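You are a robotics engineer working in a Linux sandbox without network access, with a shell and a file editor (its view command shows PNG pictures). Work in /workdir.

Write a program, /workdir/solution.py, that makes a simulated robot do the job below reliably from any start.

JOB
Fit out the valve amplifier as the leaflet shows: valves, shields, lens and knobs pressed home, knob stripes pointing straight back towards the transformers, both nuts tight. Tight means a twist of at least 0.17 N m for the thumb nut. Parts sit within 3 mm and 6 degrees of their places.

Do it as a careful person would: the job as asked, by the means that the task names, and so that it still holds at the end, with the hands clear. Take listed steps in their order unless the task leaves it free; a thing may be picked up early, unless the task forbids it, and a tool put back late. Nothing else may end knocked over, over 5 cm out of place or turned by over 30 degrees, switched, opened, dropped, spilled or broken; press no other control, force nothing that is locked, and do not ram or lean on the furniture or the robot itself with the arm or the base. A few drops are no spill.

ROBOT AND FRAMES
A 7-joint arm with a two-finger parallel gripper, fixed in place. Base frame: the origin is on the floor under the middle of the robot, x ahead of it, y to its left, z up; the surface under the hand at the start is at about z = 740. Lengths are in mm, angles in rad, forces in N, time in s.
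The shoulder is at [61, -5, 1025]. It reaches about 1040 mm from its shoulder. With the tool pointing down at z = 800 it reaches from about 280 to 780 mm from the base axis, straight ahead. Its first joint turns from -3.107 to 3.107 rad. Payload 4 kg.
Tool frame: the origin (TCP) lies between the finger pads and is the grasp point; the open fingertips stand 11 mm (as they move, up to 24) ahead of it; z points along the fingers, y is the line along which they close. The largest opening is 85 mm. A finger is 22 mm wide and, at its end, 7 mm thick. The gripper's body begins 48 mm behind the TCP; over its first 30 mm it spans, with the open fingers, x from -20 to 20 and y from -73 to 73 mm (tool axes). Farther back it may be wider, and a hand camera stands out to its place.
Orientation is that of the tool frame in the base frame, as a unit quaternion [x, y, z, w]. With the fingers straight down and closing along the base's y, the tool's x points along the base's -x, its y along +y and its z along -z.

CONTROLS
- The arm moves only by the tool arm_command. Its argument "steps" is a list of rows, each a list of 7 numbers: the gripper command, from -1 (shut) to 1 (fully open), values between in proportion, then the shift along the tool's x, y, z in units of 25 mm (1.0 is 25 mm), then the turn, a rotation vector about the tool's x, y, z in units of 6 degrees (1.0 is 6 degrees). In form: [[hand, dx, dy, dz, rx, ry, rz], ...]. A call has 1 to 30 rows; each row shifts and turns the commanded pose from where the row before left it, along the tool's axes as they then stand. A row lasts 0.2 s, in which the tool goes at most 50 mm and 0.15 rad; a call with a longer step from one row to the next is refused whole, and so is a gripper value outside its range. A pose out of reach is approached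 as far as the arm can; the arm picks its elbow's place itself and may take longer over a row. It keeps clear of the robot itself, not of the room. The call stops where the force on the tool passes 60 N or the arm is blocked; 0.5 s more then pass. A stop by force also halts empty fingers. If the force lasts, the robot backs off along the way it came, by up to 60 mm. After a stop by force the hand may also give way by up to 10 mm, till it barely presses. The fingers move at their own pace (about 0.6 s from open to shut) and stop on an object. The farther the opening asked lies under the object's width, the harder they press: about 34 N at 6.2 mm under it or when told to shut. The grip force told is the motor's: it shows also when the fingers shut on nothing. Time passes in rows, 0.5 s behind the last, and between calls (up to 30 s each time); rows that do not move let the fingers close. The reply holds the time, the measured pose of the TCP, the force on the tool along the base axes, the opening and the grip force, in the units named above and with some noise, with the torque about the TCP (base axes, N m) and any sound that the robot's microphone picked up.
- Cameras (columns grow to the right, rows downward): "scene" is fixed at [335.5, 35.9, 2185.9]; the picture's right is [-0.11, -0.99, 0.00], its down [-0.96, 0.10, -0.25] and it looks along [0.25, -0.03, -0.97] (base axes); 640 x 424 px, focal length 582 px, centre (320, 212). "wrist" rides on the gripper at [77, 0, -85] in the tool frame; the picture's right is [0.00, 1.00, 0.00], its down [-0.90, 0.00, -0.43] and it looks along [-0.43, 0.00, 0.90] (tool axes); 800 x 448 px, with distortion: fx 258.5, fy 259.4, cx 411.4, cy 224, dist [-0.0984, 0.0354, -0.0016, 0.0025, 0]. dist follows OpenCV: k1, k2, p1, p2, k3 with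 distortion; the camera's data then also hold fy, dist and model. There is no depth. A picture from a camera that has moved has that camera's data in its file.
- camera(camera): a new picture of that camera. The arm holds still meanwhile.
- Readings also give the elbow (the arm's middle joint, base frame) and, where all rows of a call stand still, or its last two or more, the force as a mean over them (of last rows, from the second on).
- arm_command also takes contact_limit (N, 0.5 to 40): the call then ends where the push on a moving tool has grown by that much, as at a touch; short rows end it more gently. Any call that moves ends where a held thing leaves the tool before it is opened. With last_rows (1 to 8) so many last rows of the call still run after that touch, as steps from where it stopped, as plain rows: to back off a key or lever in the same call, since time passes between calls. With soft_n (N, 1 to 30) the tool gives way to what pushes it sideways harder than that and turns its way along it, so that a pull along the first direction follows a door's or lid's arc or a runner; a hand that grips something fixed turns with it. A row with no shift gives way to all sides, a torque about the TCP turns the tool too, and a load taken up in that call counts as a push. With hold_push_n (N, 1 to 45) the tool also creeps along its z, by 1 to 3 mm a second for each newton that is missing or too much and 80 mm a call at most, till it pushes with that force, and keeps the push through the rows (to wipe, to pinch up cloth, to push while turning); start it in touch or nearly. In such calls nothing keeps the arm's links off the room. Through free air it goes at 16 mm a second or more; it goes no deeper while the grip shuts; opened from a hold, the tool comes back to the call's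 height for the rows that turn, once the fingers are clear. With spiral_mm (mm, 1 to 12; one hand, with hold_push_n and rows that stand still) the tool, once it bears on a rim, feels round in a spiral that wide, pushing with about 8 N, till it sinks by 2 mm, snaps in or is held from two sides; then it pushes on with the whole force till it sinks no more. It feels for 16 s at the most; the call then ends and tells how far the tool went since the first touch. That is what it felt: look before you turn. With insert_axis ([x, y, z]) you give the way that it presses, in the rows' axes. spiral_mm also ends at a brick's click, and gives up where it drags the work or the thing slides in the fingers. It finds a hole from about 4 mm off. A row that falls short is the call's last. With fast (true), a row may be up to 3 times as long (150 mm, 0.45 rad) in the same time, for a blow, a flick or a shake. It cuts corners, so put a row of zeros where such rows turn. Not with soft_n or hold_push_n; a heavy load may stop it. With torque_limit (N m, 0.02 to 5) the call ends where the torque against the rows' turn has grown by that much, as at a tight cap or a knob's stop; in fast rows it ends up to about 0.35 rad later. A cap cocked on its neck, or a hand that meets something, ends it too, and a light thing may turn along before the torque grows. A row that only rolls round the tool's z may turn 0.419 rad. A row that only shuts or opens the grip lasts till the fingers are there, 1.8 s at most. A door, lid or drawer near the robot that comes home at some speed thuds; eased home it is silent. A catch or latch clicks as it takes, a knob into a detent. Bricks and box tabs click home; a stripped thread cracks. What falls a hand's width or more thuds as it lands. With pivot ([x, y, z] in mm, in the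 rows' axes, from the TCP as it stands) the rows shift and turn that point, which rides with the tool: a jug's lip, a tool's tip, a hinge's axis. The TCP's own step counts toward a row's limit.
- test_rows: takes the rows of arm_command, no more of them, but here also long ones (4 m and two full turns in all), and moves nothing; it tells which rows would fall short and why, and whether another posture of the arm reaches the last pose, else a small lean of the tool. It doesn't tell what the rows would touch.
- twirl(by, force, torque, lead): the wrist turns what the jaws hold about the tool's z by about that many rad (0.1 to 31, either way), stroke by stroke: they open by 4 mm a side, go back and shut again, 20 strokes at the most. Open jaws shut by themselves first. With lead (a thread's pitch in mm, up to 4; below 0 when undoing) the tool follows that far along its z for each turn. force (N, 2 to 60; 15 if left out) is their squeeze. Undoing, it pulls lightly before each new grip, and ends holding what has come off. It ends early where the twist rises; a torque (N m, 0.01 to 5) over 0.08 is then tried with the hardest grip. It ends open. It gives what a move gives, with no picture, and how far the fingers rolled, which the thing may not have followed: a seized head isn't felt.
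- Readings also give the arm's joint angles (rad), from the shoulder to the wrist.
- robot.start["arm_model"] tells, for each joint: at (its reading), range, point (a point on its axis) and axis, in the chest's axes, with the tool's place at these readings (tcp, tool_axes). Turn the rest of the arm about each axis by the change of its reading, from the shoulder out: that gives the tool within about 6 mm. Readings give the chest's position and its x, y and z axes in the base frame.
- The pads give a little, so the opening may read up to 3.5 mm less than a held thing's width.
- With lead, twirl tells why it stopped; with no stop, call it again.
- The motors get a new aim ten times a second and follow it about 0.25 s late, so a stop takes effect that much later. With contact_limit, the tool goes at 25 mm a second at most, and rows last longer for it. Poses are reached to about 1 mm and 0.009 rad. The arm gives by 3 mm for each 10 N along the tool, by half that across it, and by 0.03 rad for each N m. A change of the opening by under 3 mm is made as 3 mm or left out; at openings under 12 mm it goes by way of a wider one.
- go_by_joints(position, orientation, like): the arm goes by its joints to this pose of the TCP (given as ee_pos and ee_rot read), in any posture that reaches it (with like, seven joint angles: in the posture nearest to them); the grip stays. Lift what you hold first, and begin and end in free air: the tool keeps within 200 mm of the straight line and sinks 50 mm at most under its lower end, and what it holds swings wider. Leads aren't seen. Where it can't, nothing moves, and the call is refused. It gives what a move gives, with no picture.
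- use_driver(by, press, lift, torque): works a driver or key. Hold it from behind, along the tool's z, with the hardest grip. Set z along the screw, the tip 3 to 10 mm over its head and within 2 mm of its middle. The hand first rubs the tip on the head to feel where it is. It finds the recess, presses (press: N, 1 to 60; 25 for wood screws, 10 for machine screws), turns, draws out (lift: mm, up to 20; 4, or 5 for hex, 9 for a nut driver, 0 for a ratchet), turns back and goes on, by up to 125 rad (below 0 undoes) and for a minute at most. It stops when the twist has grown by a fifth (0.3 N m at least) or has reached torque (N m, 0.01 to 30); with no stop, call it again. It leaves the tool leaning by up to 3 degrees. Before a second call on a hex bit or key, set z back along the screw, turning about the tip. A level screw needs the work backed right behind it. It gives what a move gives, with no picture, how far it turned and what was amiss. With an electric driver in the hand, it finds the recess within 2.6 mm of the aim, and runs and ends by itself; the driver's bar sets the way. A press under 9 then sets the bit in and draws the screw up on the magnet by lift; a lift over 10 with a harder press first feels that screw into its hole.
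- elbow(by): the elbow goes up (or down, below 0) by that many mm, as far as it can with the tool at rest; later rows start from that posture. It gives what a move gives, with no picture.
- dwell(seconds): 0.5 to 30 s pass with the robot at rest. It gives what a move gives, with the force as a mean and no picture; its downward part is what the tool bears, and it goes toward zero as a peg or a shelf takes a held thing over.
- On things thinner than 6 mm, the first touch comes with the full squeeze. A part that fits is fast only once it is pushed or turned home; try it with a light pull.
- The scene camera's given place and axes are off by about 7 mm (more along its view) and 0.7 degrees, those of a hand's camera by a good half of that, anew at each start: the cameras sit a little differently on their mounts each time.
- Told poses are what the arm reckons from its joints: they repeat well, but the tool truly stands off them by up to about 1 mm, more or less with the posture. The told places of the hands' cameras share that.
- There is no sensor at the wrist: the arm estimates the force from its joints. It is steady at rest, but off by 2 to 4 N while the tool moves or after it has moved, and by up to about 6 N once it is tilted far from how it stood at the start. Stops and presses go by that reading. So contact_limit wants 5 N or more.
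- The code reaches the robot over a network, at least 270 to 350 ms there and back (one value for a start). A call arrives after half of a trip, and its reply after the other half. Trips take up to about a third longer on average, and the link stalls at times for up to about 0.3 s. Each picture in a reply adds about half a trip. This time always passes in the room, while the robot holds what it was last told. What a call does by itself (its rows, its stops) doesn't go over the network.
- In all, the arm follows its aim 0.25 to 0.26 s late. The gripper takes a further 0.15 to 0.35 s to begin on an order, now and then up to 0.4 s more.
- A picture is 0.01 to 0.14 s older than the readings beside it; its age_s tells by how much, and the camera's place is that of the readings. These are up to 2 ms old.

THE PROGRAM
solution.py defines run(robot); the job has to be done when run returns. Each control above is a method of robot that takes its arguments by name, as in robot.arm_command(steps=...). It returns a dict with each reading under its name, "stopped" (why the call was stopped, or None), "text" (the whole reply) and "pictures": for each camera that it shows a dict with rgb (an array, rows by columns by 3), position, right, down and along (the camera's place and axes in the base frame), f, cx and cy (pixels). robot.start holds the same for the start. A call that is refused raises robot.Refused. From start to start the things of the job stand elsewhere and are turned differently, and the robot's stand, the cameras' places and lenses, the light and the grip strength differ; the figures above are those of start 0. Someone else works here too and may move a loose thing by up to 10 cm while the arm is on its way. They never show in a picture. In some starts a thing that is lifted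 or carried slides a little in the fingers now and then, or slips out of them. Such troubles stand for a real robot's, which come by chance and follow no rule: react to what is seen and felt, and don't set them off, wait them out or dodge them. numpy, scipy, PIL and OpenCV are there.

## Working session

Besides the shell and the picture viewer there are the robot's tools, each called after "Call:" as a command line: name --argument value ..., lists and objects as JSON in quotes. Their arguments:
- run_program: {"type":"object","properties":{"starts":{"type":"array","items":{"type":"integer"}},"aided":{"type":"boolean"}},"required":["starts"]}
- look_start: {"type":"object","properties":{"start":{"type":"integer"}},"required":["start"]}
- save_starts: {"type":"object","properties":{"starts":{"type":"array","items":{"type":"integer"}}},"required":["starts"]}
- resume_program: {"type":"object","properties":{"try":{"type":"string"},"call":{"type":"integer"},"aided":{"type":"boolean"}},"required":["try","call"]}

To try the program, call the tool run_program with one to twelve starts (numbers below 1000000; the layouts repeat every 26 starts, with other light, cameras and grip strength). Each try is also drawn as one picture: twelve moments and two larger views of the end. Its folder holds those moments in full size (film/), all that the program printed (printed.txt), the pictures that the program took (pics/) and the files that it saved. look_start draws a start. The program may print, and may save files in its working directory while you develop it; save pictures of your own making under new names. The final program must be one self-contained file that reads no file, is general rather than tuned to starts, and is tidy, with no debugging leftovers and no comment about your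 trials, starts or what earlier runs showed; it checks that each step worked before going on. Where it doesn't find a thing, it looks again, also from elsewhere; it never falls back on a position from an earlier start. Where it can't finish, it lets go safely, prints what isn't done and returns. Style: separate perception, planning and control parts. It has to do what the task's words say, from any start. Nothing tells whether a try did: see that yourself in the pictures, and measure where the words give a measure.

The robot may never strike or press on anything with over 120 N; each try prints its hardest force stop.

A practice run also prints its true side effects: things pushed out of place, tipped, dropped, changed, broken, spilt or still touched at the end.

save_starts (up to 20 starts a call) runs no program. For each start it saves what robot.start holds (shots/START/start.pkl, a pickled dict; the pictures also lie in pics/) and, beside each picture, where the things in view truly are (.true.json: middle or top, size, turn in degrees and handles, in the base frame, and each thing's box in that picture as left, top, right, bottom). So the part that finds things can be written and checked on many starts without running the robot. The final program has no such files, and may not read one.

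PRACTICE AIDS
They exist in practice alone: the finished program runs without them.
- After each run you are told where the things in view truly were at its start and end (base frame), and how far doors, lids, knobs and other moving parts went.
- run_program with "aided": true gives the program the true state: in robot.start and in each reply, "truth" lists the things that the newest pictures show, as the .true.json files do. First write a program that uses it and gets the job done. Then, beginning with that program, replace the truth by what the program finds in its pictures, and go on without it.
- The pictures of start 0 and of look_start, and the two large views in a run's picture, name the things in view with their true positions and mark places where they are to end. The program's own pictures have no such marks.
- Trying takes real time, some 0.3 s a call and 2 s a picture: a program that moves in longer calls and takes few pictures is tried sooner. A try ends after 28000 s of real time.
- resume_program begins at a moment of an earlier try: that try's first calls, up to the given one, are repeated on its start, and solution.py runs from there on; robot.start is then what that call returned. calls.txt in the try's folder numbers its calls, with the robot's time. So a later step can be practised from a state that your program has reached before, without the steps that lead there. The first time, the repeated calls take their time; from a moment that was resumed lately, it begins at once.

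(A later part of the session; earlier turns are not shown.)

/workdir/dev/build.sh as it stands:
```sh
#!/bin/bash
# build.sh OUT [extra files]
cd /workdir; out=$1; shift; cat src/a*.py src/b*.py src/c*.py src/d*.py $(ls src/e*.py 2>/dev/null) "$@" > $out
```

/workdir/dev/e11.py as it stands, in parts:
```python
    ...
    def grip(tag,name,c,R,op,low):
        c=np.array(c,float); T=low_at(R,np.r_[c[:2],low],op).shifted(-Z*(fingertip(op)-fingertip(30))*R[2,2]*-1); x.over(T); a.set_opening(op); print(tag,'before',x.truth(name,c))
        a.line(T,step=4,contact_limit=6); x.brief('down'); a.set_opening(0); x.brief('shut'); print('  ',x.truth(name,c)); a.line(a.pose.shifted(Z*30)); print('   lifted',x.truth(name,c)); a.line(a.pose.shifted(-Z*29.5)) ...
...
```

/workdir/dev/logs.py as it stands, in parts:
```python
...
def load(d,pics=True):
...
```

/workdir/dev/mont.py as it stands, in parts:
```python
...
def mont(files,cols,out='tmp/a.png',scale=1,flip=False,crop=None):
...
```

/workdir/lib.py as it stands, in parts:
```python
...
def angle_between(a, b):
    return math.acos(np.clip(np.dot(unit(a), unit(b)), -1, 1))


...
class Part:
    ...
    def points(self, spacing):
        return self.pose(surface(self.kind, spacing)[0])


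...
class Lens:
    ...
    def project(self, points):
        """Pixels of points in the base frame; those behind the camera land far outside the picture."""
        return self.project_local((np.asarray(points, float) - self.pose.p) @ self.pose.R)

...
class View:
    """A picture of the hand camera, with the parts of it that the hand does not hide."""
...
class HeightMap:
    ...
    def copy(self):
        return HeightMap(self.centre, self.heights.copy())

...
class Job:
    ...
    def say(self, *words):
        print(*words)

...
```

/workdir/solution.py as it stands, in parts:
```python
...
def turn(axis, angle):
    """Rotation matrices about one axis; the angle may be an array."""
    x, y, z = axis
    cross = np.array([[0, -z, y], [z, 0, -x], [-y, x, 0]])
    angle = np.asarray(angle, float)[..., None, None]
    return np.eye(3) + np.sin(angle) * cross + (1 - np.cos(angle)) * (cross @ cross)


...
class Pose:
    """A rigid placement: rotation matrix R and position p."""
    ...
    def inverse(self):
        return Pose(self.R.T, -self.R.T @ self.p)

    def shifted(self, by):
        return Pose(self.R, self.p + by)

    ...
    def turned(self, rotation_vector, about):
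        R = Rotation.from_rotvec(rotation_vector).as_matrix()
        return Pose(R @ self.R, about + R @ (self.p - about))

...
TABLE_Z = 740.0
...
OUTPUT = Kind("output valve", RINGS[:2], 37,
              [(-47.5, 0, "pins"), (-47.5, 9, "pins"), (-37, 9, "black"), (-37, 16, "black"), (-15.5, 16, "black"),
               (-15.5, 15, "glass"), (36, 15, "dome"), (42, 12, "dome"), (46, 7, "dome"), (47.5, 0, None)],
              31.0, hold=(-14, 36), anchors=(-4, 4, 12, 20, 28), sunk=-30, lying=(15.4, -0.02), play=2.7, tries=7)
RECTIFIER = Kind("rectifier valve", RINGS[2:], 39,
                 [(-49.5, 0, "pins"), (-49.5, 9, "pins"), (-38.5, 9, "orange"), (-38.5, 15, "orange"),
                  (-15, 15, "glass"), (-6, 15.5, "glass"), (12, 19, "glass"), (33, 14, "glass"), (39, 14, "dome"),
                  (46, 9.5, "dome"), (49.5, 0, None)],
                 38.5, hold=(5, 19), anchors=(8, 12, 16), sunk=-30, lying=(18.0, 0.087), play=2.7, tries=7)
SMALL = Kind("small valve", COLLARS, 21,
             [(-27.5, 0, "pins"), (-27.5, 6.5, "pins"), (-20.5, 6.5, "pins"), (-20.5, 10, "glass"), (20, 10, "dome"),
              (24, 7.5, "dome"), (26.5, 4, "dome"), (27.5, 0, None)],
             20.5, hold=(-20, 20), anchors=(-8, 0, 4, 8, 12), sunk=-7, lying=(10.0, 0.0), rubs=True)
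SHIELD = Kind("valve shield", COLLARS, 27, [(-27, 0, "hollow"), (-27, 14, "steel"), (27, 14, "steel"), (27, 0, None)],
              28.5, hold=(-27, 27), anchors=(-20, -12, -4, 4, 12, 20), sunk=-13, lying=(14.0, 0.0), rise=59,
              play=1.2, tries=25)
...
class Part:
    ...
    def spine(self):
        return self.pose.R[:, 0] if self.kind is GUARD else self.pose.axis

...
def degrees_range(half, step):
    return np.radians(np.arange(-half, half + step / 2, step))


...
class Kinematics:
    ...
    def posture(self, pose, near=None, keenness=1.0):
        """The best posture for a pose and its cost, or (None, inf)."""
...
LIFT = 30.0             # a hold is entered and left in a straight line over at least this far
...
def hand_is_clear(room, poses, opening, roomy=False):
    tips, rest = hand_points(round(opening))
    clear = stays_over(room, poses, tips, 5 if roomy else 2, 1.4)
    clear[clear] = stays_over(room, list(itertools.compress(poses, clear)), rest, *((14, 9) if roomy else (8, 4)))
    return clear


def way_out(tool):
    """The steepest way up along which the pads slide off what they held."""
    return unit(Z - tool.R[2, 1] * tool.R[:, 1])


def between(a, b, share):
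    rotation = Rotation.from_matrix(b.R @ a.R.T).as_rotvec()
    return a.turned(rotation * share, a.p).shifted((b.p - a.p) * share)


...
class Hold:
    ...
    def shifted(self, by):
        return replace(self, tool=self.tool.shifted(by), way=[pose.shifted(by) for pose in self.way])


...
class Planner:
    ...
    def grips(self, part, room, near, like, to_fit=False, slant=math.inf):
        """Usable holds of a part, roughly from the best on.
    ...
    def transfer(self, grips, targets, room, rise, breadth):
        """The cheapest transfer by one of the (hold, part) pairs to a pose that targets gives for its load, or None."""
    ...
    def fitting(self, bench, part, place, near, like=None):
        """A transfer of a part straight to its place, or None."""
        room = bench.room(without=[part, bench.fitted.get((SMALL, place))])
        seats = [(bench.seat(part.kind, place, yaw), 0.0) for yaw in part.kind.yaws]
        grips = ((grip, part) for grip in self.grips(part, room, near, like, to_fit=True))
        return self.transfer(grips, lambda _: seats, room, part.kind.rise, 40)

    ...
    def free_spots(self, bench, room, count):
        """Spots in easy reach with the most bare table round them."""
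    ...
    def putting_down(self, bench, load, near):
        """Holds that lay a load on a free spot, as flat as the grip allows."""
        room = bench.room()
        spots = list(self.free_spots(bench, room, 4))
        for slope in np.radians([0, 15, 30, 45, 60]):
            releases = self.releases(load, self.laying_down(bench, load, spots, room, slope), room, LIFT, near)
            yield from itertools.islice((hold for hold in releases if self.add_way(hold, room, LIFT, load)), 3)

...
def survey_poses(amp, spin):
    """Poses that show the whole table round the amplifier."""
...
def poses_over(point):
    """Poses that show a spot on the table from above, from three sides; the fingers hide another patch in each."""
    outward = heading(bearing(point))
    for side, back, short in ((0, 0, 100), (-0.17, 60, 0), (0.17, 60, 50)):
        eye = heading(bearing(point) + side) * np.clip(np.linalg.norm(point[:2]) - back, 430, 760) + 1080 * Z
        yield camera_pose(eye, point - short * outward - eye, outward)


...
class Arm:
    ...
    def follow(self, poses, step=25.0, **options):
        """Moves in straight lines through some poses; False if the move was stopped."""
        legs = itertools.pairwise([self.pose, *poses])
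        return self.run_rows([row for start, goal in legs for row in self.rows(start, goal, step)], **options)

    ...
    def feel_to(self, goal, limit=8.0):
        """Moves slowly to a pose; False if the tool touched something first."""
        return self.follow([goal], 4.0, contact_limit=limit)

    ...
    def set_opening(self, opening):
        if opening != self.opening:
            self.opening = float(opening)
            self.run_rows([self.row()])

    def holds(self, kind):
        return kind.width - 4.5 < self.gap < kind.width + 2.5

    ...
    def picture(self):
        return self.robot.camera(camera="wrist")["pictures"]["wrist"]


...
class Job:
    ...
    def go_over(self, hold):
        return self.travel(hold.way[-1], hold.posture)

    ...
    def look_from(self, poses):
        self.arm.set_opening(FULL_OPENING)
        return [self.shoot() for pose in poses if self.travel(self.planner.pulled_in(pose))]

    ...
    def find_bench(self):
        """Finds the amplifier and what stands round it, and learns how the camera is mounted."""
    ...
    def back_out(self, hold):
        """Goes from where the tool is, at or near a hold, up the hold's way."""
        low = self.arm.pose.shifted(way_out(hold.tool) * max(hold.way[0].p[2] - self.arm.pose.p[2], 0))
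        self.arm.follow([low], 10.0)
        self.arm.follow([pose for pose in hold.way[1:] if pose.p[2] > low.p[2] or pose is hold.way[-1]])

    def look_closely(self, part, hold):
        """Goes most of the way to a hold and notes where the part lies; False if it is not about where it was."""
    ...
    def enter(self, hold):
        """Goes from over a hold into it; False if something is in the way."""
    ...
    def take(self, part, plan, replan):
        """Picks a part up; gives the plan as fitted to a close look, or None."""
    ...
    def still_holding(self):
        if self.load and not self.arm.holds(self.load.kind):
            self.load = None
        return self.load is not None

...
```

```bash
cd /workdir && cp tmp/solution_042.py solution.py
cat src/a1_base.py | sed -n 1,90p; cat dev/ed.py; ls dev tmp | head -150; cat dev/deck.py | head -60
```

```text
"""Fits out the valve amplifier: valves, shields, guard, nuts, knobs and lens.

The file has five parts: descriptions of the things, perception, planning, control and the job.
Lengths are in mm and forces in N; angles are in rad unless a name or a comment says degrees.
"""
import functools
import itertools
import math
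from dataclasses import dataclass, field, replace

import cv2
import numpy as np
from scipy.optimize import least_squares
from scipy.spatial.transform import Rotation

# ======================================================================================
# Geometry and descriptions of the things
# ======================================================================================

X, Y, Z = np.eye(3)


def unit(v):
    v = np.asarray(v, float)
    return v / np.maximum(np.linalg.norm(v, axis=-1, keepdims=True), 1e-12)


def heading(angle):
    return np.array([math.cos(angle), math.sin(angle), 0.0])


def bearing(v):
    return math.atan2(v[1], v[0])


def wrap(angle):
    return (angle + math.pi) % math.tau - math.pi


def turn(axis, angle):
    """Rotation matrices about one axis; the angle may be an array."""
    x, y, z = axis
    cross = np.array([[0, -z, y], [z, 0, -x], [-y, x, 0]])
    angle = np.asarray(angle, float)[..., None, None]
    return np.eye(3) + np.sin(angle) * cross + (1 - np.cos(angle)) * (cross @ cross)


def axes_from(z, x):
    """The frame with this z axis whose x axis is nearest to the given one."""
    z = unit(z)
    x = unit(x - np.dot(x, z) * z)
    return np.column_stack([x, np.cross(z, x), z])


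def angle_between(a, b):
    return math.acos(np.clip(np.dot(unit(a), unit(b)), -1, 1))


class Pose:
    """A rigid placement: rotation matrix R and position p."""

    def __init__(self, R, p):
        self.R, self.p = np.asarray(R, float), np.asarray(p, float)

    def __matmul__(self, other):
        return Pose(self.R @ other.R, self.R @ other.p + self.p)

    def __call__(self, points):
        return np.asarray(points, float) @ self.R.T + self.p

    def inverse(self):
        return Pose(self.R.T, -self.R.T @ self.p)

    def shifted(self, by):
        return Pose(self.R, self.p + by)

    def at_height(self, z):
        return Pose(self.R, [*self.p[:2], z])

    def turned(self, rotation_vector, about):
        R = Rotation.from_rotvec(rotation_vector).as_matrix()
        return Pose(R @ self.R, about + R @ (self.p - about))

    @property
    def axis(self):
        return self.R[:, 2]

def sub(p,a,b):
    p='/workdir/src/'+p if not p.startswith(('/','src','dev','tmp')) else p
    s=open(p).read(); assert s.count(a)==1,(p,s.count(a),a); open(p,'w').write(s.replace(a,b))
dev:
arm7.py
base0.py
brief.sh
build.sh
cam0.py
clean.py
data.py
deck.py
drops.py
e1.py
e10.py
e11.py
e12.py
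e13.py
e14.py
e15.py
e2.py
e3.py
e4.py
e5.py
e6.py
e7.py
e8.py
e9.py
ed.py
exp.sh
half2.py
hard.py
kin0.py
knobs.py
logs.py
m1.py
m2.py
m3.py
m4.py
mont.py
rec.py
rec2.py
tips.py
tips2.py
wrap.py
x0.py
x1.py

tmp:
__pycache__
a.png
a1.png
a1.py
a2.png
acc.pkl
b.png
bench0.pkl
bench1.pkl
bench10.pkl
bench106.pkl
bench107.pkl
bench108.pkl
bench109.pkl
bench11.pkl
bench110.pkl
bench111.pkl
bench112.pkl
bench12.pkl
bench13.pkl
bench14.pkl
bench15.pkl
bench16.pkl
bench17.pkl
bench18.pkl
bench19.pkl
bench2.pkl
bench20.pkl
bench21.pkl
bench22.pkl
bench23.pkl
bench24.pkl
bench25.pkl
bench3.pkl
bench4.pkl
bench5.pkl
bench6.pkl
bench7.pkl
bench8.pkl
bench9.pkl
c.png
c.py
c1.py
c2_old.py
cal.pkl
cal0.pkl
cal1.pkl
cal10.pkl
cal11.pkl
cal12.pkl
cal13.pkl
cal14.pkl
cal15.pkl
cal16.pkl
cal18.pkl
cal19.pkl
cal2.pkl
cal20.pkl
cal21.pkl
cal22.pkl
cal23.pkl
cal24.pkl
cal25.pkl
cal3.pkl
cal4.pkl
cal5.pkl
cal6.pkl
cal7.pkl
cal8.pkl
cal9.pkl
clean.py
cls.pkl
corr3.npy
d1.py
d10.py
d2.py
d3.py
d4.py
d5.py
d6.py
d7.py
d8.py
d9.py
dry.sh
f1.py
g.npy
g.py
g1.py
g2.py
g3.py
h1.py
h1.txt
h2.py
h3.pkl
h3.py
j1.py
k1.py
k2.py
l1.py
lib_new.py
m1.py
m2.py
mem.py
n1.py


import random as _random
_seat, _search = Job.seat, Job.search
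ATTEMPTS = 9
def _seat2(self, kind, place, release):
    done = self.__dict__.setdefault("dropped", set())
    first = (kind, place) not in done
    done.add((kind, place))
    p = {NUT: 1, KNOB: 0.5, LENS: 1, SHIELD: 0.3, GUARD: 0, SMALL: 0.2}.get(kind, 0.2)
    if first and _random.random() < p:
        arm = self.arm
        back = unit((self.taken_by.tool.p - arm.pose.p) * [1, 1, 0]) * _random.uniform(0, 70)
        here = arm.pose
        arm.follow([arm.pose.shifted(back)])
        arm.set_opening(kind.width + 8)
        self.say("  DROP", kind.name, self.bench.amp.inverse()(arm.pose(self.load.pose.p)).round())
        self.load = None
        arm.follow([here])
        self.searches = 0
        return False
    return _seat(self, kind, place, release)
def _search2(self, attempt, spare):
    self.searches = getattr(self, "searches", 0) + 1
    if self.searches > 2:
        raise Unfinished("gave up")
    _search(self, attempt, spare)
    self.say("  loose", [(p.kind.name, self.bench.amp.inverse()(p.pose.p).round(), p.tipped, round(float(p.score), 2)) for p in self.bench.loose if p.on_deck], [k.name for k in self.bench.missing()])
def _work(self):
    self.find_bench()
    _random.seed(int(self.bench.amp.p[0] * 100))
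    for kind in LEAFLET_ORDER:
        for place in sorted(kind.places, key=lambda place: -np.linalg.norm(self.bench.seat(kind, place).p[:2])):
            self.searches = 0
            try:
                self.fill(kind, place)
                self.to_do.remove(kind)
            except Unfinished as e:
                self.say("  FAILED", kind.name, e)
def _back_out(self, hold, plain=Job.back_out):
    if self.arm.pose.p[2] > hold.way[-1].p[2] - 10 and not self.load:
        return
    plain(self, hold)
Job.seat, Job.search, Job.work, Job.back_out = _seat2, _search2, _work, _back_out
```

```bash
cd /workdir && cat > dev/held.py <<'E'


import random as _random
def _work(self):
    """pictures of held parts, some of them gripped otherwise than planned; then stands valves and shields up"""
    self.find_bench()
    arm, bench, planner = self.arm, self.bench, self.planner
    _random.seed(int(bench.amp.p[0] * 100))
    out = []
    P = lambda p: (p.R, p.p)
    parts = [p for p in bench.loose if p.kind.lying]
    parts += [p for p in parts if p.kind is RECTIFIER] * 2
    for part in parts:
        place = _random.choice(part.kind.places)
        make = lambda like=None: planner.fitting(bench, part, place, arm.joints, like)
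        plan = make()
        if not plan or plan.cost > 9 or not self.look_closely(part, plan.grip):
            continue
        rough, plan = plan, make(plan.grip.tool)
        if not plan:
            self.back_out(rough.grip); continue
        room, hold = bench.room(without=[part]), plan.grip
        for _ in range(60 if _random.random() < 0.6 else 0):
            angle = _random.choice((-1, 1, 1)) * _random.uniform(0.15, 0.9) * (_random.random() < 0.8)
            about = part.pose(Z * np.clip(part.pose.inverse()(hold.tool(Z * 10))[2], *part.kind.hold))
            tool = hold.tool.turned(hold.tool.R[:, 1] * angle, about).shifted(part.spine * _random.uniform(-4, 4) * (1 if angle else 2.5))
            way = [tool.shifted(way_out(tool) * 30), tool.shifted(way_out(tool) * 60), hold.way[-1]]
            if hand_is_clear(bench.room(without=[part]), [tool] + [between(a, b, s) for a, b in itertools.pairwise(way) for s in (0, .3, .6)], hold.opening).all() and planner.kin.posture(tool, hold.posture)[0] is not None:
                hold = replace(hold, tool=tool, way=way)
                break
        if self.enter(hold):
            tool = arm.pose
            arm.set_opening(0)
            if arm.holds(part.kind):
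                self.load = Part(part.kind, tool.inverse() @ part.pose)
                bench.loose.remove(part)
                self.back_out(hold)
                calls = []
                release = next(planner.putting_down(bench, plan.load, arm.joints), None)
                for goal in (None, plan.release, release):
                    if goal is None or self.go_over(goal):
                        arm.picture(); calls.append((arm.robot._n, P(arm.pose), arm.gap))
                out.append((part.kind.name, P(plan.load.pose), P(self.load.pose), calls))
                _pickle.dump((out, self.correction), open("held.pkl", "wb"))
                self.say(part.kind.name, "held", arm.gap)
                self.go_over(hold)
                if self.still_holding():
                    arm.follow(hold.way[1::-1], 4.0, contact_limit=10)
                    arm.feel_to(hold.tool)
                    bench.loose.append(part)
                self.load = None
            arm.set_opening(hold.opening)
        self.back_out(hold)
    for kind, flip in ((OUTPUT, 0), (SMALL, 0), (SHIELD, 0), (SHIELD, 1), (RECTIFIER, 0)):
        for part in [p for p in bench.loose if p.kind is kind and abs(p.spine[2]) < 0.5]:
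            room = bench.room(without=[part])
            spots = list(planner.free_spots(bench, room, 3))
            targets = [(Pose(turn(Z, yaw) @ turn(Y, math.pi * flip), [*s[:2], TABLE_Z + kind.top + 1]), 0.0) for s in spots for yaw in degrees_range(165, 30)]
            make = lambda like=None: planner.transfer(((g, part) for g in planner.grips(part, room, arm.joints, like)), lambda _: targets, room, LIFT, 20)
            plan = make()
            plan = plan and self.take(part, plan, make)
            if plan and self.go_over(plan.release):
                arm.follow(plan.release.way[1::-1]); arm.feel_to(plan.release.tool.shifted(-4 * Z), 5)
                arm.set_opening(plan.release.opening)
                bench.loose.append(Part(kind, plan.release.tool @ plan.load.pose)); self.load = None
                self.say("stood", kind.name, flip, bench.loose[-1].pose.p.round())
                self.back_out(plan.release)
                self.look_from(poses_over(plan.release.tool.p))
                break
    self.say("survey")
    self.look_from(survey_poses(bench.amp, 0))
Job.work = _work
E
dev/build.sh solution.py dev/wrap.py dev/held.py && python -c "import ast;ast.parse(open('/workdir/solution.py').read())"
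```

```text
(no output)
```

Call:
run_program --starts '[1000,1001,1002,1003,1005,1006,106,108]' --aided true

```text
start 1000: the program ran to its end; ended at 820 s after 335 calls; force stops 0; side effects: none; picture: runs/048_start1000/film.png
truly, at the start (base frame, mm): valve amplifier middle [470.0, -484.0, 821.0], turned -135.0 degrees; valve guard middle [288.0, -810.0, 757.0], turned -118.0 degrees; small valve middle [633.0, -123.0, 750.0], turned -52.0 degrees; small valve middle [772.0, -120.0, 750.0], turned -98.0 degrees; small valve middle [827.0, -221.0, 750.0], turned 130.0 degrees; output valve middle [433.0, -92.0, 755.0], turned 151.0 degrees; output valve middle [366.0, -190.0, 755.0], turned 111.0 degrees; rectifier valve middle [691.0, -376.0, 758.0], turned 106.0 degrees; valve shield middle [836.0, -378.0, 754.0], turned 79.0 degrees; valve shield middle [444.0, -248.0, 754.0], turned -49.0 degrees; valve shield middle [403.0, -306.0, 754.0], turned -93.0 degrees; amplifier knob middle [298.0, -304.0, 748.0], turned 74.0 degrees; amplifier knob middle [243.0, -448.0, 748.0], turned -170.0 degrees; amplifier knob middle [215.0, -561.0, 748.0], turned 50.0 degrees; amplifier knob middle [131.0, -752.0, 748.0], turned -155.0 degrees; lamp lens middle [142.0, -649.0, 748.0], turned 147.0 degrees
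truly, at the end (base frame, mm): valve amplifier middle [470.0, -484.0, 821.0], turned -135.0 degrees; valve guard middle [288.0, -810.0, 757.0], turned -118.0 degrees; small valve middle [633.0, -123.0, 750.0], turned -52.0 degrees; small valve middle [499.0, -164.0, 768.0], turned -17.0 degrees; small valve middle [827.0, -221.0, 750.0], turned 130.0 degrees; output valve middle [619.0, 55.0, 787.0], turned 152.0 degrees; output valve middle [364.0, -191.0, 755.0], turned 111.0 degrees; rectifier valve middle [49.0, -466.0, 789.0], turned 103.0 degrees; valve shield middle [836.0, -378.0, 754.0], turned 79.0 degrees; valve shield middle [160.0, -375.0, 767.0], turned 157.0 degrees; valve shield middle [20.0, -544.0, 767.0], turned -23.0 degrees; amplifier knob middle [298.0, -304.0, 748.0], turned 74.0 degrees; amplifier knob middle [243.0, -448.0, 748.0], turned -170.0 degrees; amplifier knob middle [215.0, -561.0, 748.0], turned 50.0 degrees; amplifier knob middle [131.0, -752.0, 748.0], turned -155.0 degrees; lamp lens middle [142.0, -649.0, 748.0], turned 147.0 degrees
Not fitted: output valve, output valve, rectifier valve, small valve, small valve, small valve, valve shield, valve shield, valve shield, valve guard, thumb nut, thumb nut, knob, knob, knob, knob, lamp lens

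start 1001: the program ran to its end; ended at 872 s after 340 calls; force stops 0; side effects: none; picture: runs/048_start1001/film.png
truly, at the start (base frame, mm): valve amplifier middle [499.0, -55.0, 821.0], turned 177.0 degrees; valve guard middle [693.0, -358.0, 757.0], turned -120.0 degrees; small valve middle [507.0, 102.0, 750.0], turned 3.0 degrees; small valve middle [707.0, 309.0, 750.0], turned -150.0 degrees; small valve middle [558.0, 116.0, 750.0], turned 19.0 degrees; output valve middle [465.0, 439.0, 755.0], turned -101.0 degrees; output valve middle [436.0, 199.0, 755.0], turned 14.0 degrees; rectifier valve middle [487.0, 201.0, 758.0], turned -173.0 degrees; valve shield middle [718.0, 495.0, 754.0], turned 180.0 degrees; valve shield middle [786.0, 382.0, 754.0], turned -25.0 degrees; valve shield middle [447.0, 344.0, 754.0], turned -180.0 degrees; amplifier knob middle [435.0, -233.0, 748.0], turned 87.0 degrees; amplifier knob middle [533.0, -279.0, 748.0], turned -151.0 degrees; amplifier knob middle [565.0, -211.0, 748.0], turned -61.0 degrees; amplifier knob middle [545.0, -412.0, 748.0], turned 4.0 degrees; lamp lens middle [515.0, -467.0, 748.0], turned -84.0 degrees
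truly, at the end (base frame, mm): 
Not fitted: output valve, output valve, rectifier valve, small valve, small valve, small valve, valve shield, valve shield, valve shield, valve guard, thumb nut, thumb nut, knob, knob, knob, knob, lamp lens

start 1002: the program ran to its end; ended at 1068 s after 452 calls; force stops 0; side effects: none; picture: runs/048_start1002/film.png
truly, at the start (base frame, mm): valve amplifier middle [675.0, -10.0, 821.0], turned -90.0 degrees; valve guard middle [736.0, -338.0, 757.0], turned -107.0 degrees; small valve middle [593.0, 442.0, 750.0], turned -28.0 degrees; small valve middle [527.0, 347.0, 750.0], turned -165.0 degrees; small valve middle [824.0, 280.0, 750.0], turned -78.0 degrees; output valve middle [782.0, 210.0, 755.0], turned 116.0 degrees; output valve middle [479.0, 45.0, 755.0], turned -129.0 degrees; rectifier valve middle [419.0, 227.0, 758.0], turned 117.0 degrees; valve shield middle [777.0, 331.0, 754.0], turned 178.0 degrees; valve shield middle [713.0, 309.0, 754.0], turned 139.0 degrees; valve shield middle [484.0, 330.0, 754.0], turned 148.0 degrees; amplifier knob middle [521.0, -231.0, 748.0], turned 74.0 degrees; amplifier knob middle [626.0, -311.0, 748.0], turned 135.0 degrees; amplifier knob middle [559.0, -277.0, 748.0], turned -96.0 degrees; amplifier knob middle [645.0, -471.0, 748.0], turned 39.0 degrees; lamp lens middle [465.0, -396.0, 748.0], turned 0.0 degrees
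truly, at the end (base frame, mm): valve amplifier middle [675.0, -10.0, 821.0], turned -90.0 degrees; valve guard middle [736.0, -338.0, 757.0], turned -107.0 degrees; small valve middle [591.0, 443.0, 750.0], turned -29.0 degrees; small valve middle [445.0, 91.0, 768.0], turned -66.0 degrees; small valve middle [824.0, 279.0, 750.0], turned -79.0 degrees; output valve middle [782.0, 210.0, 755.0], turned 116.0 degrees; output valve middle [405.0, -291.0, 787.0], turned 121.0 degrees; rectifier valve middle [395.0, 490.0, 789.0], turned 74.0 degrees; valve shield middle [777.0, 331.0, 754.0], turned 178.0 degrees; valve shield middle [415.0, -169.0, 767.0], turned 29.0 degrees; amplifier knob middle [521.0, -231.0, 748.0], turned 74.0 degrees; amplifier knob middle [626.0, -311.0, 748.0], turned 135.0 degrees; amplifier knob middle [559.0, -277.0, 748.0], turned -96.0 degrees; amplifier knob middle [645.0, -471.0, 748.0], turned 39.0 degrees; lamp lens middle [465.0, -396.0, 748.0], turned 0.0 degrees; thumb nut middle [447.0, -53.0, 747.0], turned 64.0 degrees
Not fitted: output valve, output valve, rectifier valve, small valve, small valve, small valve, valve shield, valve shield, valve shield, valve guard, thumb nut, thumb nut, knob, knob, knob, knob, lamp lens

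start 1003: the program ran to its end; ended at 612 s after 247 calls; force stops 0; side effects: none; picture: runs/048_start1003/film.png
truly, at the start (base frame, mm): valve amplifier middle [675.0, -160.0, 821.0], turned -90.0 degrees; valve guard middle [711.0, -492.0, 757.0], turned -94.0 degrees; small valve middle [482.0, -204.0, 750.0], turned -84.0 degrees; small valve middle [695.0, 269.0, 750.0], turned 149.0 degrees; small valve middle [624.0, 265.0, 750.0], turned -61.0 degrees; output valve middle [461.0, 88.0, 755.0], turned 86.0 degrees; output valve middle [461.0, -142.0, 755.0], turned 25.0 degrees; rectifier valve middle [789.0, 84.0, 758.0], turned 5.0 degrees; valve shield middle [510.0, 181.0, 754.0], turned 121.0 degrees; valve shield middle [723.0, 124.0, 754.0], turned -23.0 degrees; valve shield middle [857.0, 179.0, 754.0], turned -47.0 degrees; amplifier knob middle [512.0, -388.0, 748.0], turned -59.0 degrees; amplifier knob middle [528.0, -339.0, 748.0], turned -138.0 degrees; amplifier knob middle [590.0, -448.0, 748.0], turned -42.0 degrees; amplifier knob middle [620.0, -543.0, 748.0], turned -119.0 degrees; lamp lens middle [795.0, -575.0, 748.0], turned 130.0 degrees
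truly, at the end (base frame, mm): 
Not fitted: output valve, output valve, rectifier valve, small valve, small valve, small valve, valve shield, valve shield, valve shield, valve guard, thumb nut, thumb nut, knob, knob, knob, knob, lamp lens

start 1005: the program ran to its end; ended at 844 s after 337 calls; force stops 0; side effects: none; picture: runs/048_start1005/film.png
truly, at the start (base frame, mm): valve amplifier middle [675.0, -110.0, 821.0], turned -90.0 degrees; valve guard middle [718.0, -422.0, 757.0], turned -86.0 degrees; small valve middle [504.0, -46.0, 750.0], turned 45.0 degrees; small valve middle [712.0, 127.0, 750.0], turned 139.0 degrees; small valve middle [519.0, 309.0, 750.0], turned 149.0 degrees; output valve middle [781.0, 124.0, 755.0], turned 67.0 degrees; output valve middle [521.0, 36.0, 755.0], turned 134.0 degrees; rectifier valve middle [514.0, 206.0, 761.0], turned -95.0 degrees; valve shield middle [796.0, 250.0, 754.0], turned -54.0 degrees; valve shield middle [765.0, 179.0, 754.0], turned 113.0 degrees; valve shield middle [874.0, 215.0, 754.0], turned 177.0 degrees; amplifier knob middle [579.0, -319.0, 748.0], turned -70.0 degrees; amplifier knob middle [568.0, -379.0, 748.0], turned 50.0 degrees; amplifier knob middle [644.0, -429.0, 748.0], turned -82.0 degrees; amplifier knob middle [564.0, -503.0, 748.0], turned -8.0 degrees; lamp lens middle [592.0, -448.0, 748.0], turned -135.0 degrees
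truly, at the end (base frame, mm): 
Not fitted: output valve, output valve, rectifier valve, small valve, small valve, small valve, valve shield, valve shield, valve shield, valve guard, thumb nut, thumb nut, knob, knob, knob, knob, lamp lens

start 1006: the program ran to its end; ended at 880 s after 366 calls; force stops 0; side effects: none; picture: runs/048_start1006/film.png
truly, at the start (base frame, mm): valve amplifier middle [625.0, -160.0, 821.0], turned -90.0 degrees; valve guard middle [682.0, -478.0, 757.0], turned -85.0 degrees; small valve middle [460.0, 112.0, 750.0], turned -77.0 degrees; small valve middle [479.0, -171.0, 750.0], turned -25.0 degrees; small valve middle [521.0, 276.0, 750.0], turned 17.0 degrees; output valve middle [418.0, -63.0, 755.0], turned 167.0 degrees; output valve middle [686.0, 323.0, 755.0], turned -97.0 degrees; rectifier valve middle [670.0, 187.0, 758.0], turned 60.0 degrees; valve shield middle [715.0, 245.0, 754.0], turned -14.0 degrees; valve shield middle [855.0, 120.0, 754.0], turned -166.0 degrees; valve shield middle [774.0, 88.0, 754.0], turned -27.0 degrees; amplifier knob middle [532.0, -364.0, 748.0], turned -31.0 degrees; amplifier knob middle [405.0, -338.0, 748.0], turned -154.0 degrees; amplifier knob middle [485.0, -531.0, 748.0], turned -103.0 degrees; amplifier knob middle [568.0, -515.0, 748.0], turned 155.0 degrees; lamp lens middle [551.0, -596.0, 748.0], turned 148.0 degrees
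truly, at the end (base frame, mm): valve amplifier middle [625.0, -160.0, 821.0], turned -90.0 degrees; valve guard middle [682.0, -478.0, 757.0], turned -85.0 degrees; small valve middle [324.0, 430.0, 768.0], turned 78.0 degrees; small valve middle [481.0, -171.0, 750.0], turned -23.0 degrees; small valve middle [523.0, 277.0, 750.0], turned 16.0 degrees; output valve middle [395.0, 339.0, 787.0], turned -147.0 degrees; output valve middle [684.0, 321.0, 755.0], turned -97.0 degrees; rectifier valve middle [347.0, -451.0, 789.0], turned 0.0 degrees; valve shield middle [394.0, -72.0, 767.0], turned -71.0 degrees; valve shield middle [855.0, 120.0, 754.0], turned -166.0 degrees; valve shield middle [774.0, 88.0, 754.0], turned -27.0 degrees; amplifier knob middle [532.0, -364.0, 748.0], turned -31.0 degrees; amplifier knob middle [405.0, -338.0, 748.0], turned -154.0 degrees; amplifier knob middle [485.0, -531.0, 748.0], turned -103.0 degrees; amplifier knob middle [568.0, -515.0, 748.0], turned 155.0 degrees; lamp lens middle [551.0, -596.0, 748.0], turned 148.0 degrees
Not fitted: output valve, output valve, rectifier valve, small valve, small valve, small valve, valve shield, valve shield, valve shield, valve guard, thumb nut, thumb nut, knob, knob, knob, knob, lamp lens

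start 106: the program ran to its end; ended at 882 s after 363 calls; force stops 0; side effects: none; picture: runs/048_start106/film.png
truly, at the start (base frame, mm): valve amplifier middle [675.0, -60.0, 821.0], turned -90.0 degrees; valve guard middle [681.0, -428.0, 757.0], turned -113.0 degrees; small valve middle [352.0, 49.0, 750.0], turned 140.0 degrees; small valve middle [523.0, 6.0, 750.0], turned -86.0 degrees; small valve middle [673.0, 254.0, 773.0], turned 178.0 degrees; output valve middle [901.0, 331.0, 755.0], turned -17.0 degrees; output valve middle [389.0, 98.0, 755.0], turned -169.0 degrees; rectifier valve middle [719.0, 410.0, 758.0], turned 57.0 degrees; valve shield middle [794.0, 227.0, 754.0], turned 84.0 degrees; valve shield middle [472.0, 126.0, 754.0], turned -37.0 degrees; valve shield middle [374.0, -11.0, 754.0], turned 16.0 degrees; amplifier knob middle [412.0, -156.0, 748.0], turned 145.0 degrees; amplifier knob middle [509.0, -332.0, 748.0], turned -116.0 degrees; amplifier knob middle [548.0, -279.0, 748.0], turned -95.0 degrees; amplifier knob middle [566.0, -367.0, 748.0], turned -18.0 degrees; lamp lens middle [589.0, -407.0, 748.0], turned -102.0 degrees
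truly, at the end (base frame, mm): valve amplifier middle [675.0, -60.0, 821.0], turned -90.0 degrees; valve guard middle [681.0, -428.0, 757.0], turned -113.0 degrees; small valve middle [352.0, 48.0, 750.0], turned 140.0 degrees; small valve middle [394.0, 391.0, 768.0], turned 30.0 degrees; small valve middle [673.0, 253.0, 773.0], turned 180.0 degrees; output valve middle [455.0, 272.0, 787.0], turned -28.0 degrees; output valve middle [390.0, 94.0, 755.0], turned -170.0 degrees; rectifier valve middle [398.0, -452.0, 789.0], turned 105.0 degrees; valve shield middle [476.0, -76.0, 767.0], turned -79.0 degrees; valve shield middle [465.0, -250.0, 767.0], turned -87.0 degrees; valve shield middle [371.0, 0.0, 754.0], turned 106.0 degrees; amplifier knob middle [412.0, -156.0, 748.0], turned 145.0 degrees; amplifier knob middle [509.0, -332.0, 748.0], turned -116.0 degrees; amplifier knob middle [548.0, -279.0, 748.0], turned -95.0 degrees; amplifier knob middle [566.0, -367.0, 748.0], turned -18.0 degrees; lamp lens middle [589.0, -407.0, 748.0], turned -102.0 degrees
Not fitted: output valve, output valve, rectifier valve, small valve, small valve, small valve, valve shield, valve shield, valve shield, valve guard, thumb nut, thumb nut, knob, knob, knob, knob, lamp lens

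start 108: the program ran to its end; ended at 824 s after 308 calls; force stops 0; side effects: none; picture: runs/048_start108/film.png
truly, at the start (base frame, mm): valve amplifier middle [675.0, -60.0, 821.0], turned -90.0 degrees; valve guard middle [784.0, -393.0, 757.0], turned -81.0 degrees; small valve middle [531.0, 179.0, 750.0], turned -32.0 degrees; small valve middle [387.0, 235.0, 750.0], turned 99.0 degrees; small valve middle [692.0, 191.0, 750.0], turned -27.0 degrees; output valve middle [400.0, 173.0, 755.0], turned -13.0 degrees; output valve middle [466.0, -31.0, 755.0], turned 25.0 degrees; rectifier valve middle [849.0, 244.0, 758.0], turned 32.0 degrees; valve shield middle [748.0, 255.0, 754.0], turned -172.0 degrees; valve shield middle [872.0, 403.0, 754.0], turned 139.0 degrees; valve shield middle [477.0, 103.0, 754.0], turned 2.0 degrees; amplifier knob middle [559.0, -255.0, 748.0], turned 18.0 degrees; amplifier knob middle [673.0, -338.0, 748.0], turned -160.0 degrees; amplifier knob middle [611.0, -395.0, 748.0], turned -77.0 degrees; amplifier knob middle [452.0, -509.0, 748.0], turned -76.0 degrees; lamp lens middle [548.0, -359.0, 748.0], turned -131.0 degrees
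truly, at the end (base frame, mm): valve amplifier middle [675.0, -60.0, 821.0], turned -90.0 degrees; valve guard middle [784.0, -393.0, 757.0], turned -81.0 degrees; small valve middle [394.0, 360.0, 768.0], turned 82.0 degrees; small valve middle [387.0, 235.0, 750.0], turned 99.0 degrees; small valve middle [692.0, 191.0, 750.0], turned -27.0 degrees; output valve middle [400.0, 173.0, 755.0], turned -13.0 degrees; output valve middle [387.0, -350.0, 787.0], turned -88.0 degrees; rectifier valve middle [849.0, 244.0, 758.0], turned 32.0 degrees; valve shield middle [395.0, 480.0, 767.0], turned -39.0 degrees; valve shield middle [872.0, 403.0, 754.0], turned 139.0 degrees; valve shield middle [446.0, -8.0, 767.0], turned 89.0 degrees; amplifier knob middle [559.0, -255.0, 748.0], turned 18.0 degrees; amplifier knob middle [673.0, -338.0, 748.0], turned -160.0 degrees; amplifier knob middle [611.0, -395.0, 748.0], turned -77.0 degrees; amplifier knob middle [452.0, -509.0, 748.0], turned -76.0 degrees; lamp lens middle [548.0, -359.0, 748.0], turned -131.0 degrees
Not fitted: output valve, output valve, rectifier valve, small valve, small valve, small valve, valve shield, valve shield, valve shield, valve guard, thumb nut, thumb nut, knob, knob, knob, knob, lamp lens
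```

```bash
cd /workdir && cp tmp/solution_042.py solution.py && export OMP_NUM_THREADS=1 && cat > tmp/i0.py <<'E'
import sys,glob; sys.path.insert(0,'/workdir')
from dev.data import *
def cases():
    for d in sorted(glob.glob('/workdir/runs/048_*')):
        out,corr=pickle.load(open(d+'/held.pkl','rb'))
        L={n:r for n,_,_,r in load(d)}
        for name,bel,true,calls in out:
            k=KINDS[name]
            for i,(n,tool,gap) in enumerate(calls):
                r=L[n]; tool=Pose(*tool); true_=Pose(*true)
                T=[t for t in r['truth'] if NAMES.get(t['name']) is k and np.linalg.norm(t['centre']-tool.p)<70]
                c=tool.inverse()(T[0]['centre']) if T else None
                yield dict(d=d[-9:],n=n,i=i,kind=name,bel=bel,true=true,tool=(tool.R,tool.p),gap=gap,c=c,pic=r['pictures']['wrist'],corr=corr)
if __name__=='__main__':
    C=list(cases()); pickle.dump(C,open('tmp/held.pkl','wb')); print(len(C))
    for c in C:
        if c['c'] is None: print(c['d'],c['n'],c['kind'],'no truth',c['gap']); continue
        e=c['c']-c['true'][1]
        if np.linalg.norm(e)>2.5: print(c['d'],c['n'],c['i'],c['kind'],e.round(1),c['gap'])
E
python tmp/i0.py
```

```text
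135
start1000 132 1 small valve [-2.2  1.5  1. ] 20.5
start1001 155 0 output valve [-1.5  0.8  2.1] 31.2
start1001 159 2 output valve [-2.1  0.4  2. ] 31.2
start1002 103 0 valve shield [ 0.6 -1.1 -2.5] 28.4
start1003 84 2 output valve [3.9 0.2 1.3] 30.4
start1005 80 0 valve shield [-2.3  2.1 -0.2] 27.6
start1005 83 1 valve shield [-3.   0.   0.7] 27.6
start1006 79 0 small valve [ 2.4 -1.   1.6] 20.5
start1006 85 2 small valve [ 2.1 -1.1  1.5] 20.5
_start106 107 1 output valve [1.6 1.  4.3] 30.9
_start106 110 2 output valve [1.4 1.1 3.9] 30.9
```

```bash
cd /workdir && export OMP_NUM_THREADS=1 && cat > tmp/i1.py <<'E'
import sys,glob; sys.path.insert(0,'/workdir')
from dev.data import *
C=pickle.load(open('tmp/held.pkl','rb'))
ims=[]
for c in [c for c in C if c['i']==2][:40]:
    v=View(c['pic'],c['gap'],c['corr']); k=KINDS[c['kind']]; tool=Pose(*c['tool'])
    im=np.ascontiguousarray(v.rgb[...,::-1])
    for p,col in((c['bel'],(0,0,255)),(c['true'],(0,255,0))):
        px=v.lens.project(Part(k,tool@Pose(*p)).points(3.0)); cv2.polylines(im,[cv2.convexHull(px.round().astype(np.int32))],True,col,1)
    a=math.degrees(angle_between(c['bel'][0][:,2],c['true'][0][:,2]))
    im=im[90:430,315:505].copy(); cv2.putText(im,'%d %.0f'%(c['n'],a),(2,14),0,.5,(0,255,255),1); ims.append(im)
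mont(ims,10)
E
python tmp/i1.py
```

```text
(no output)
```

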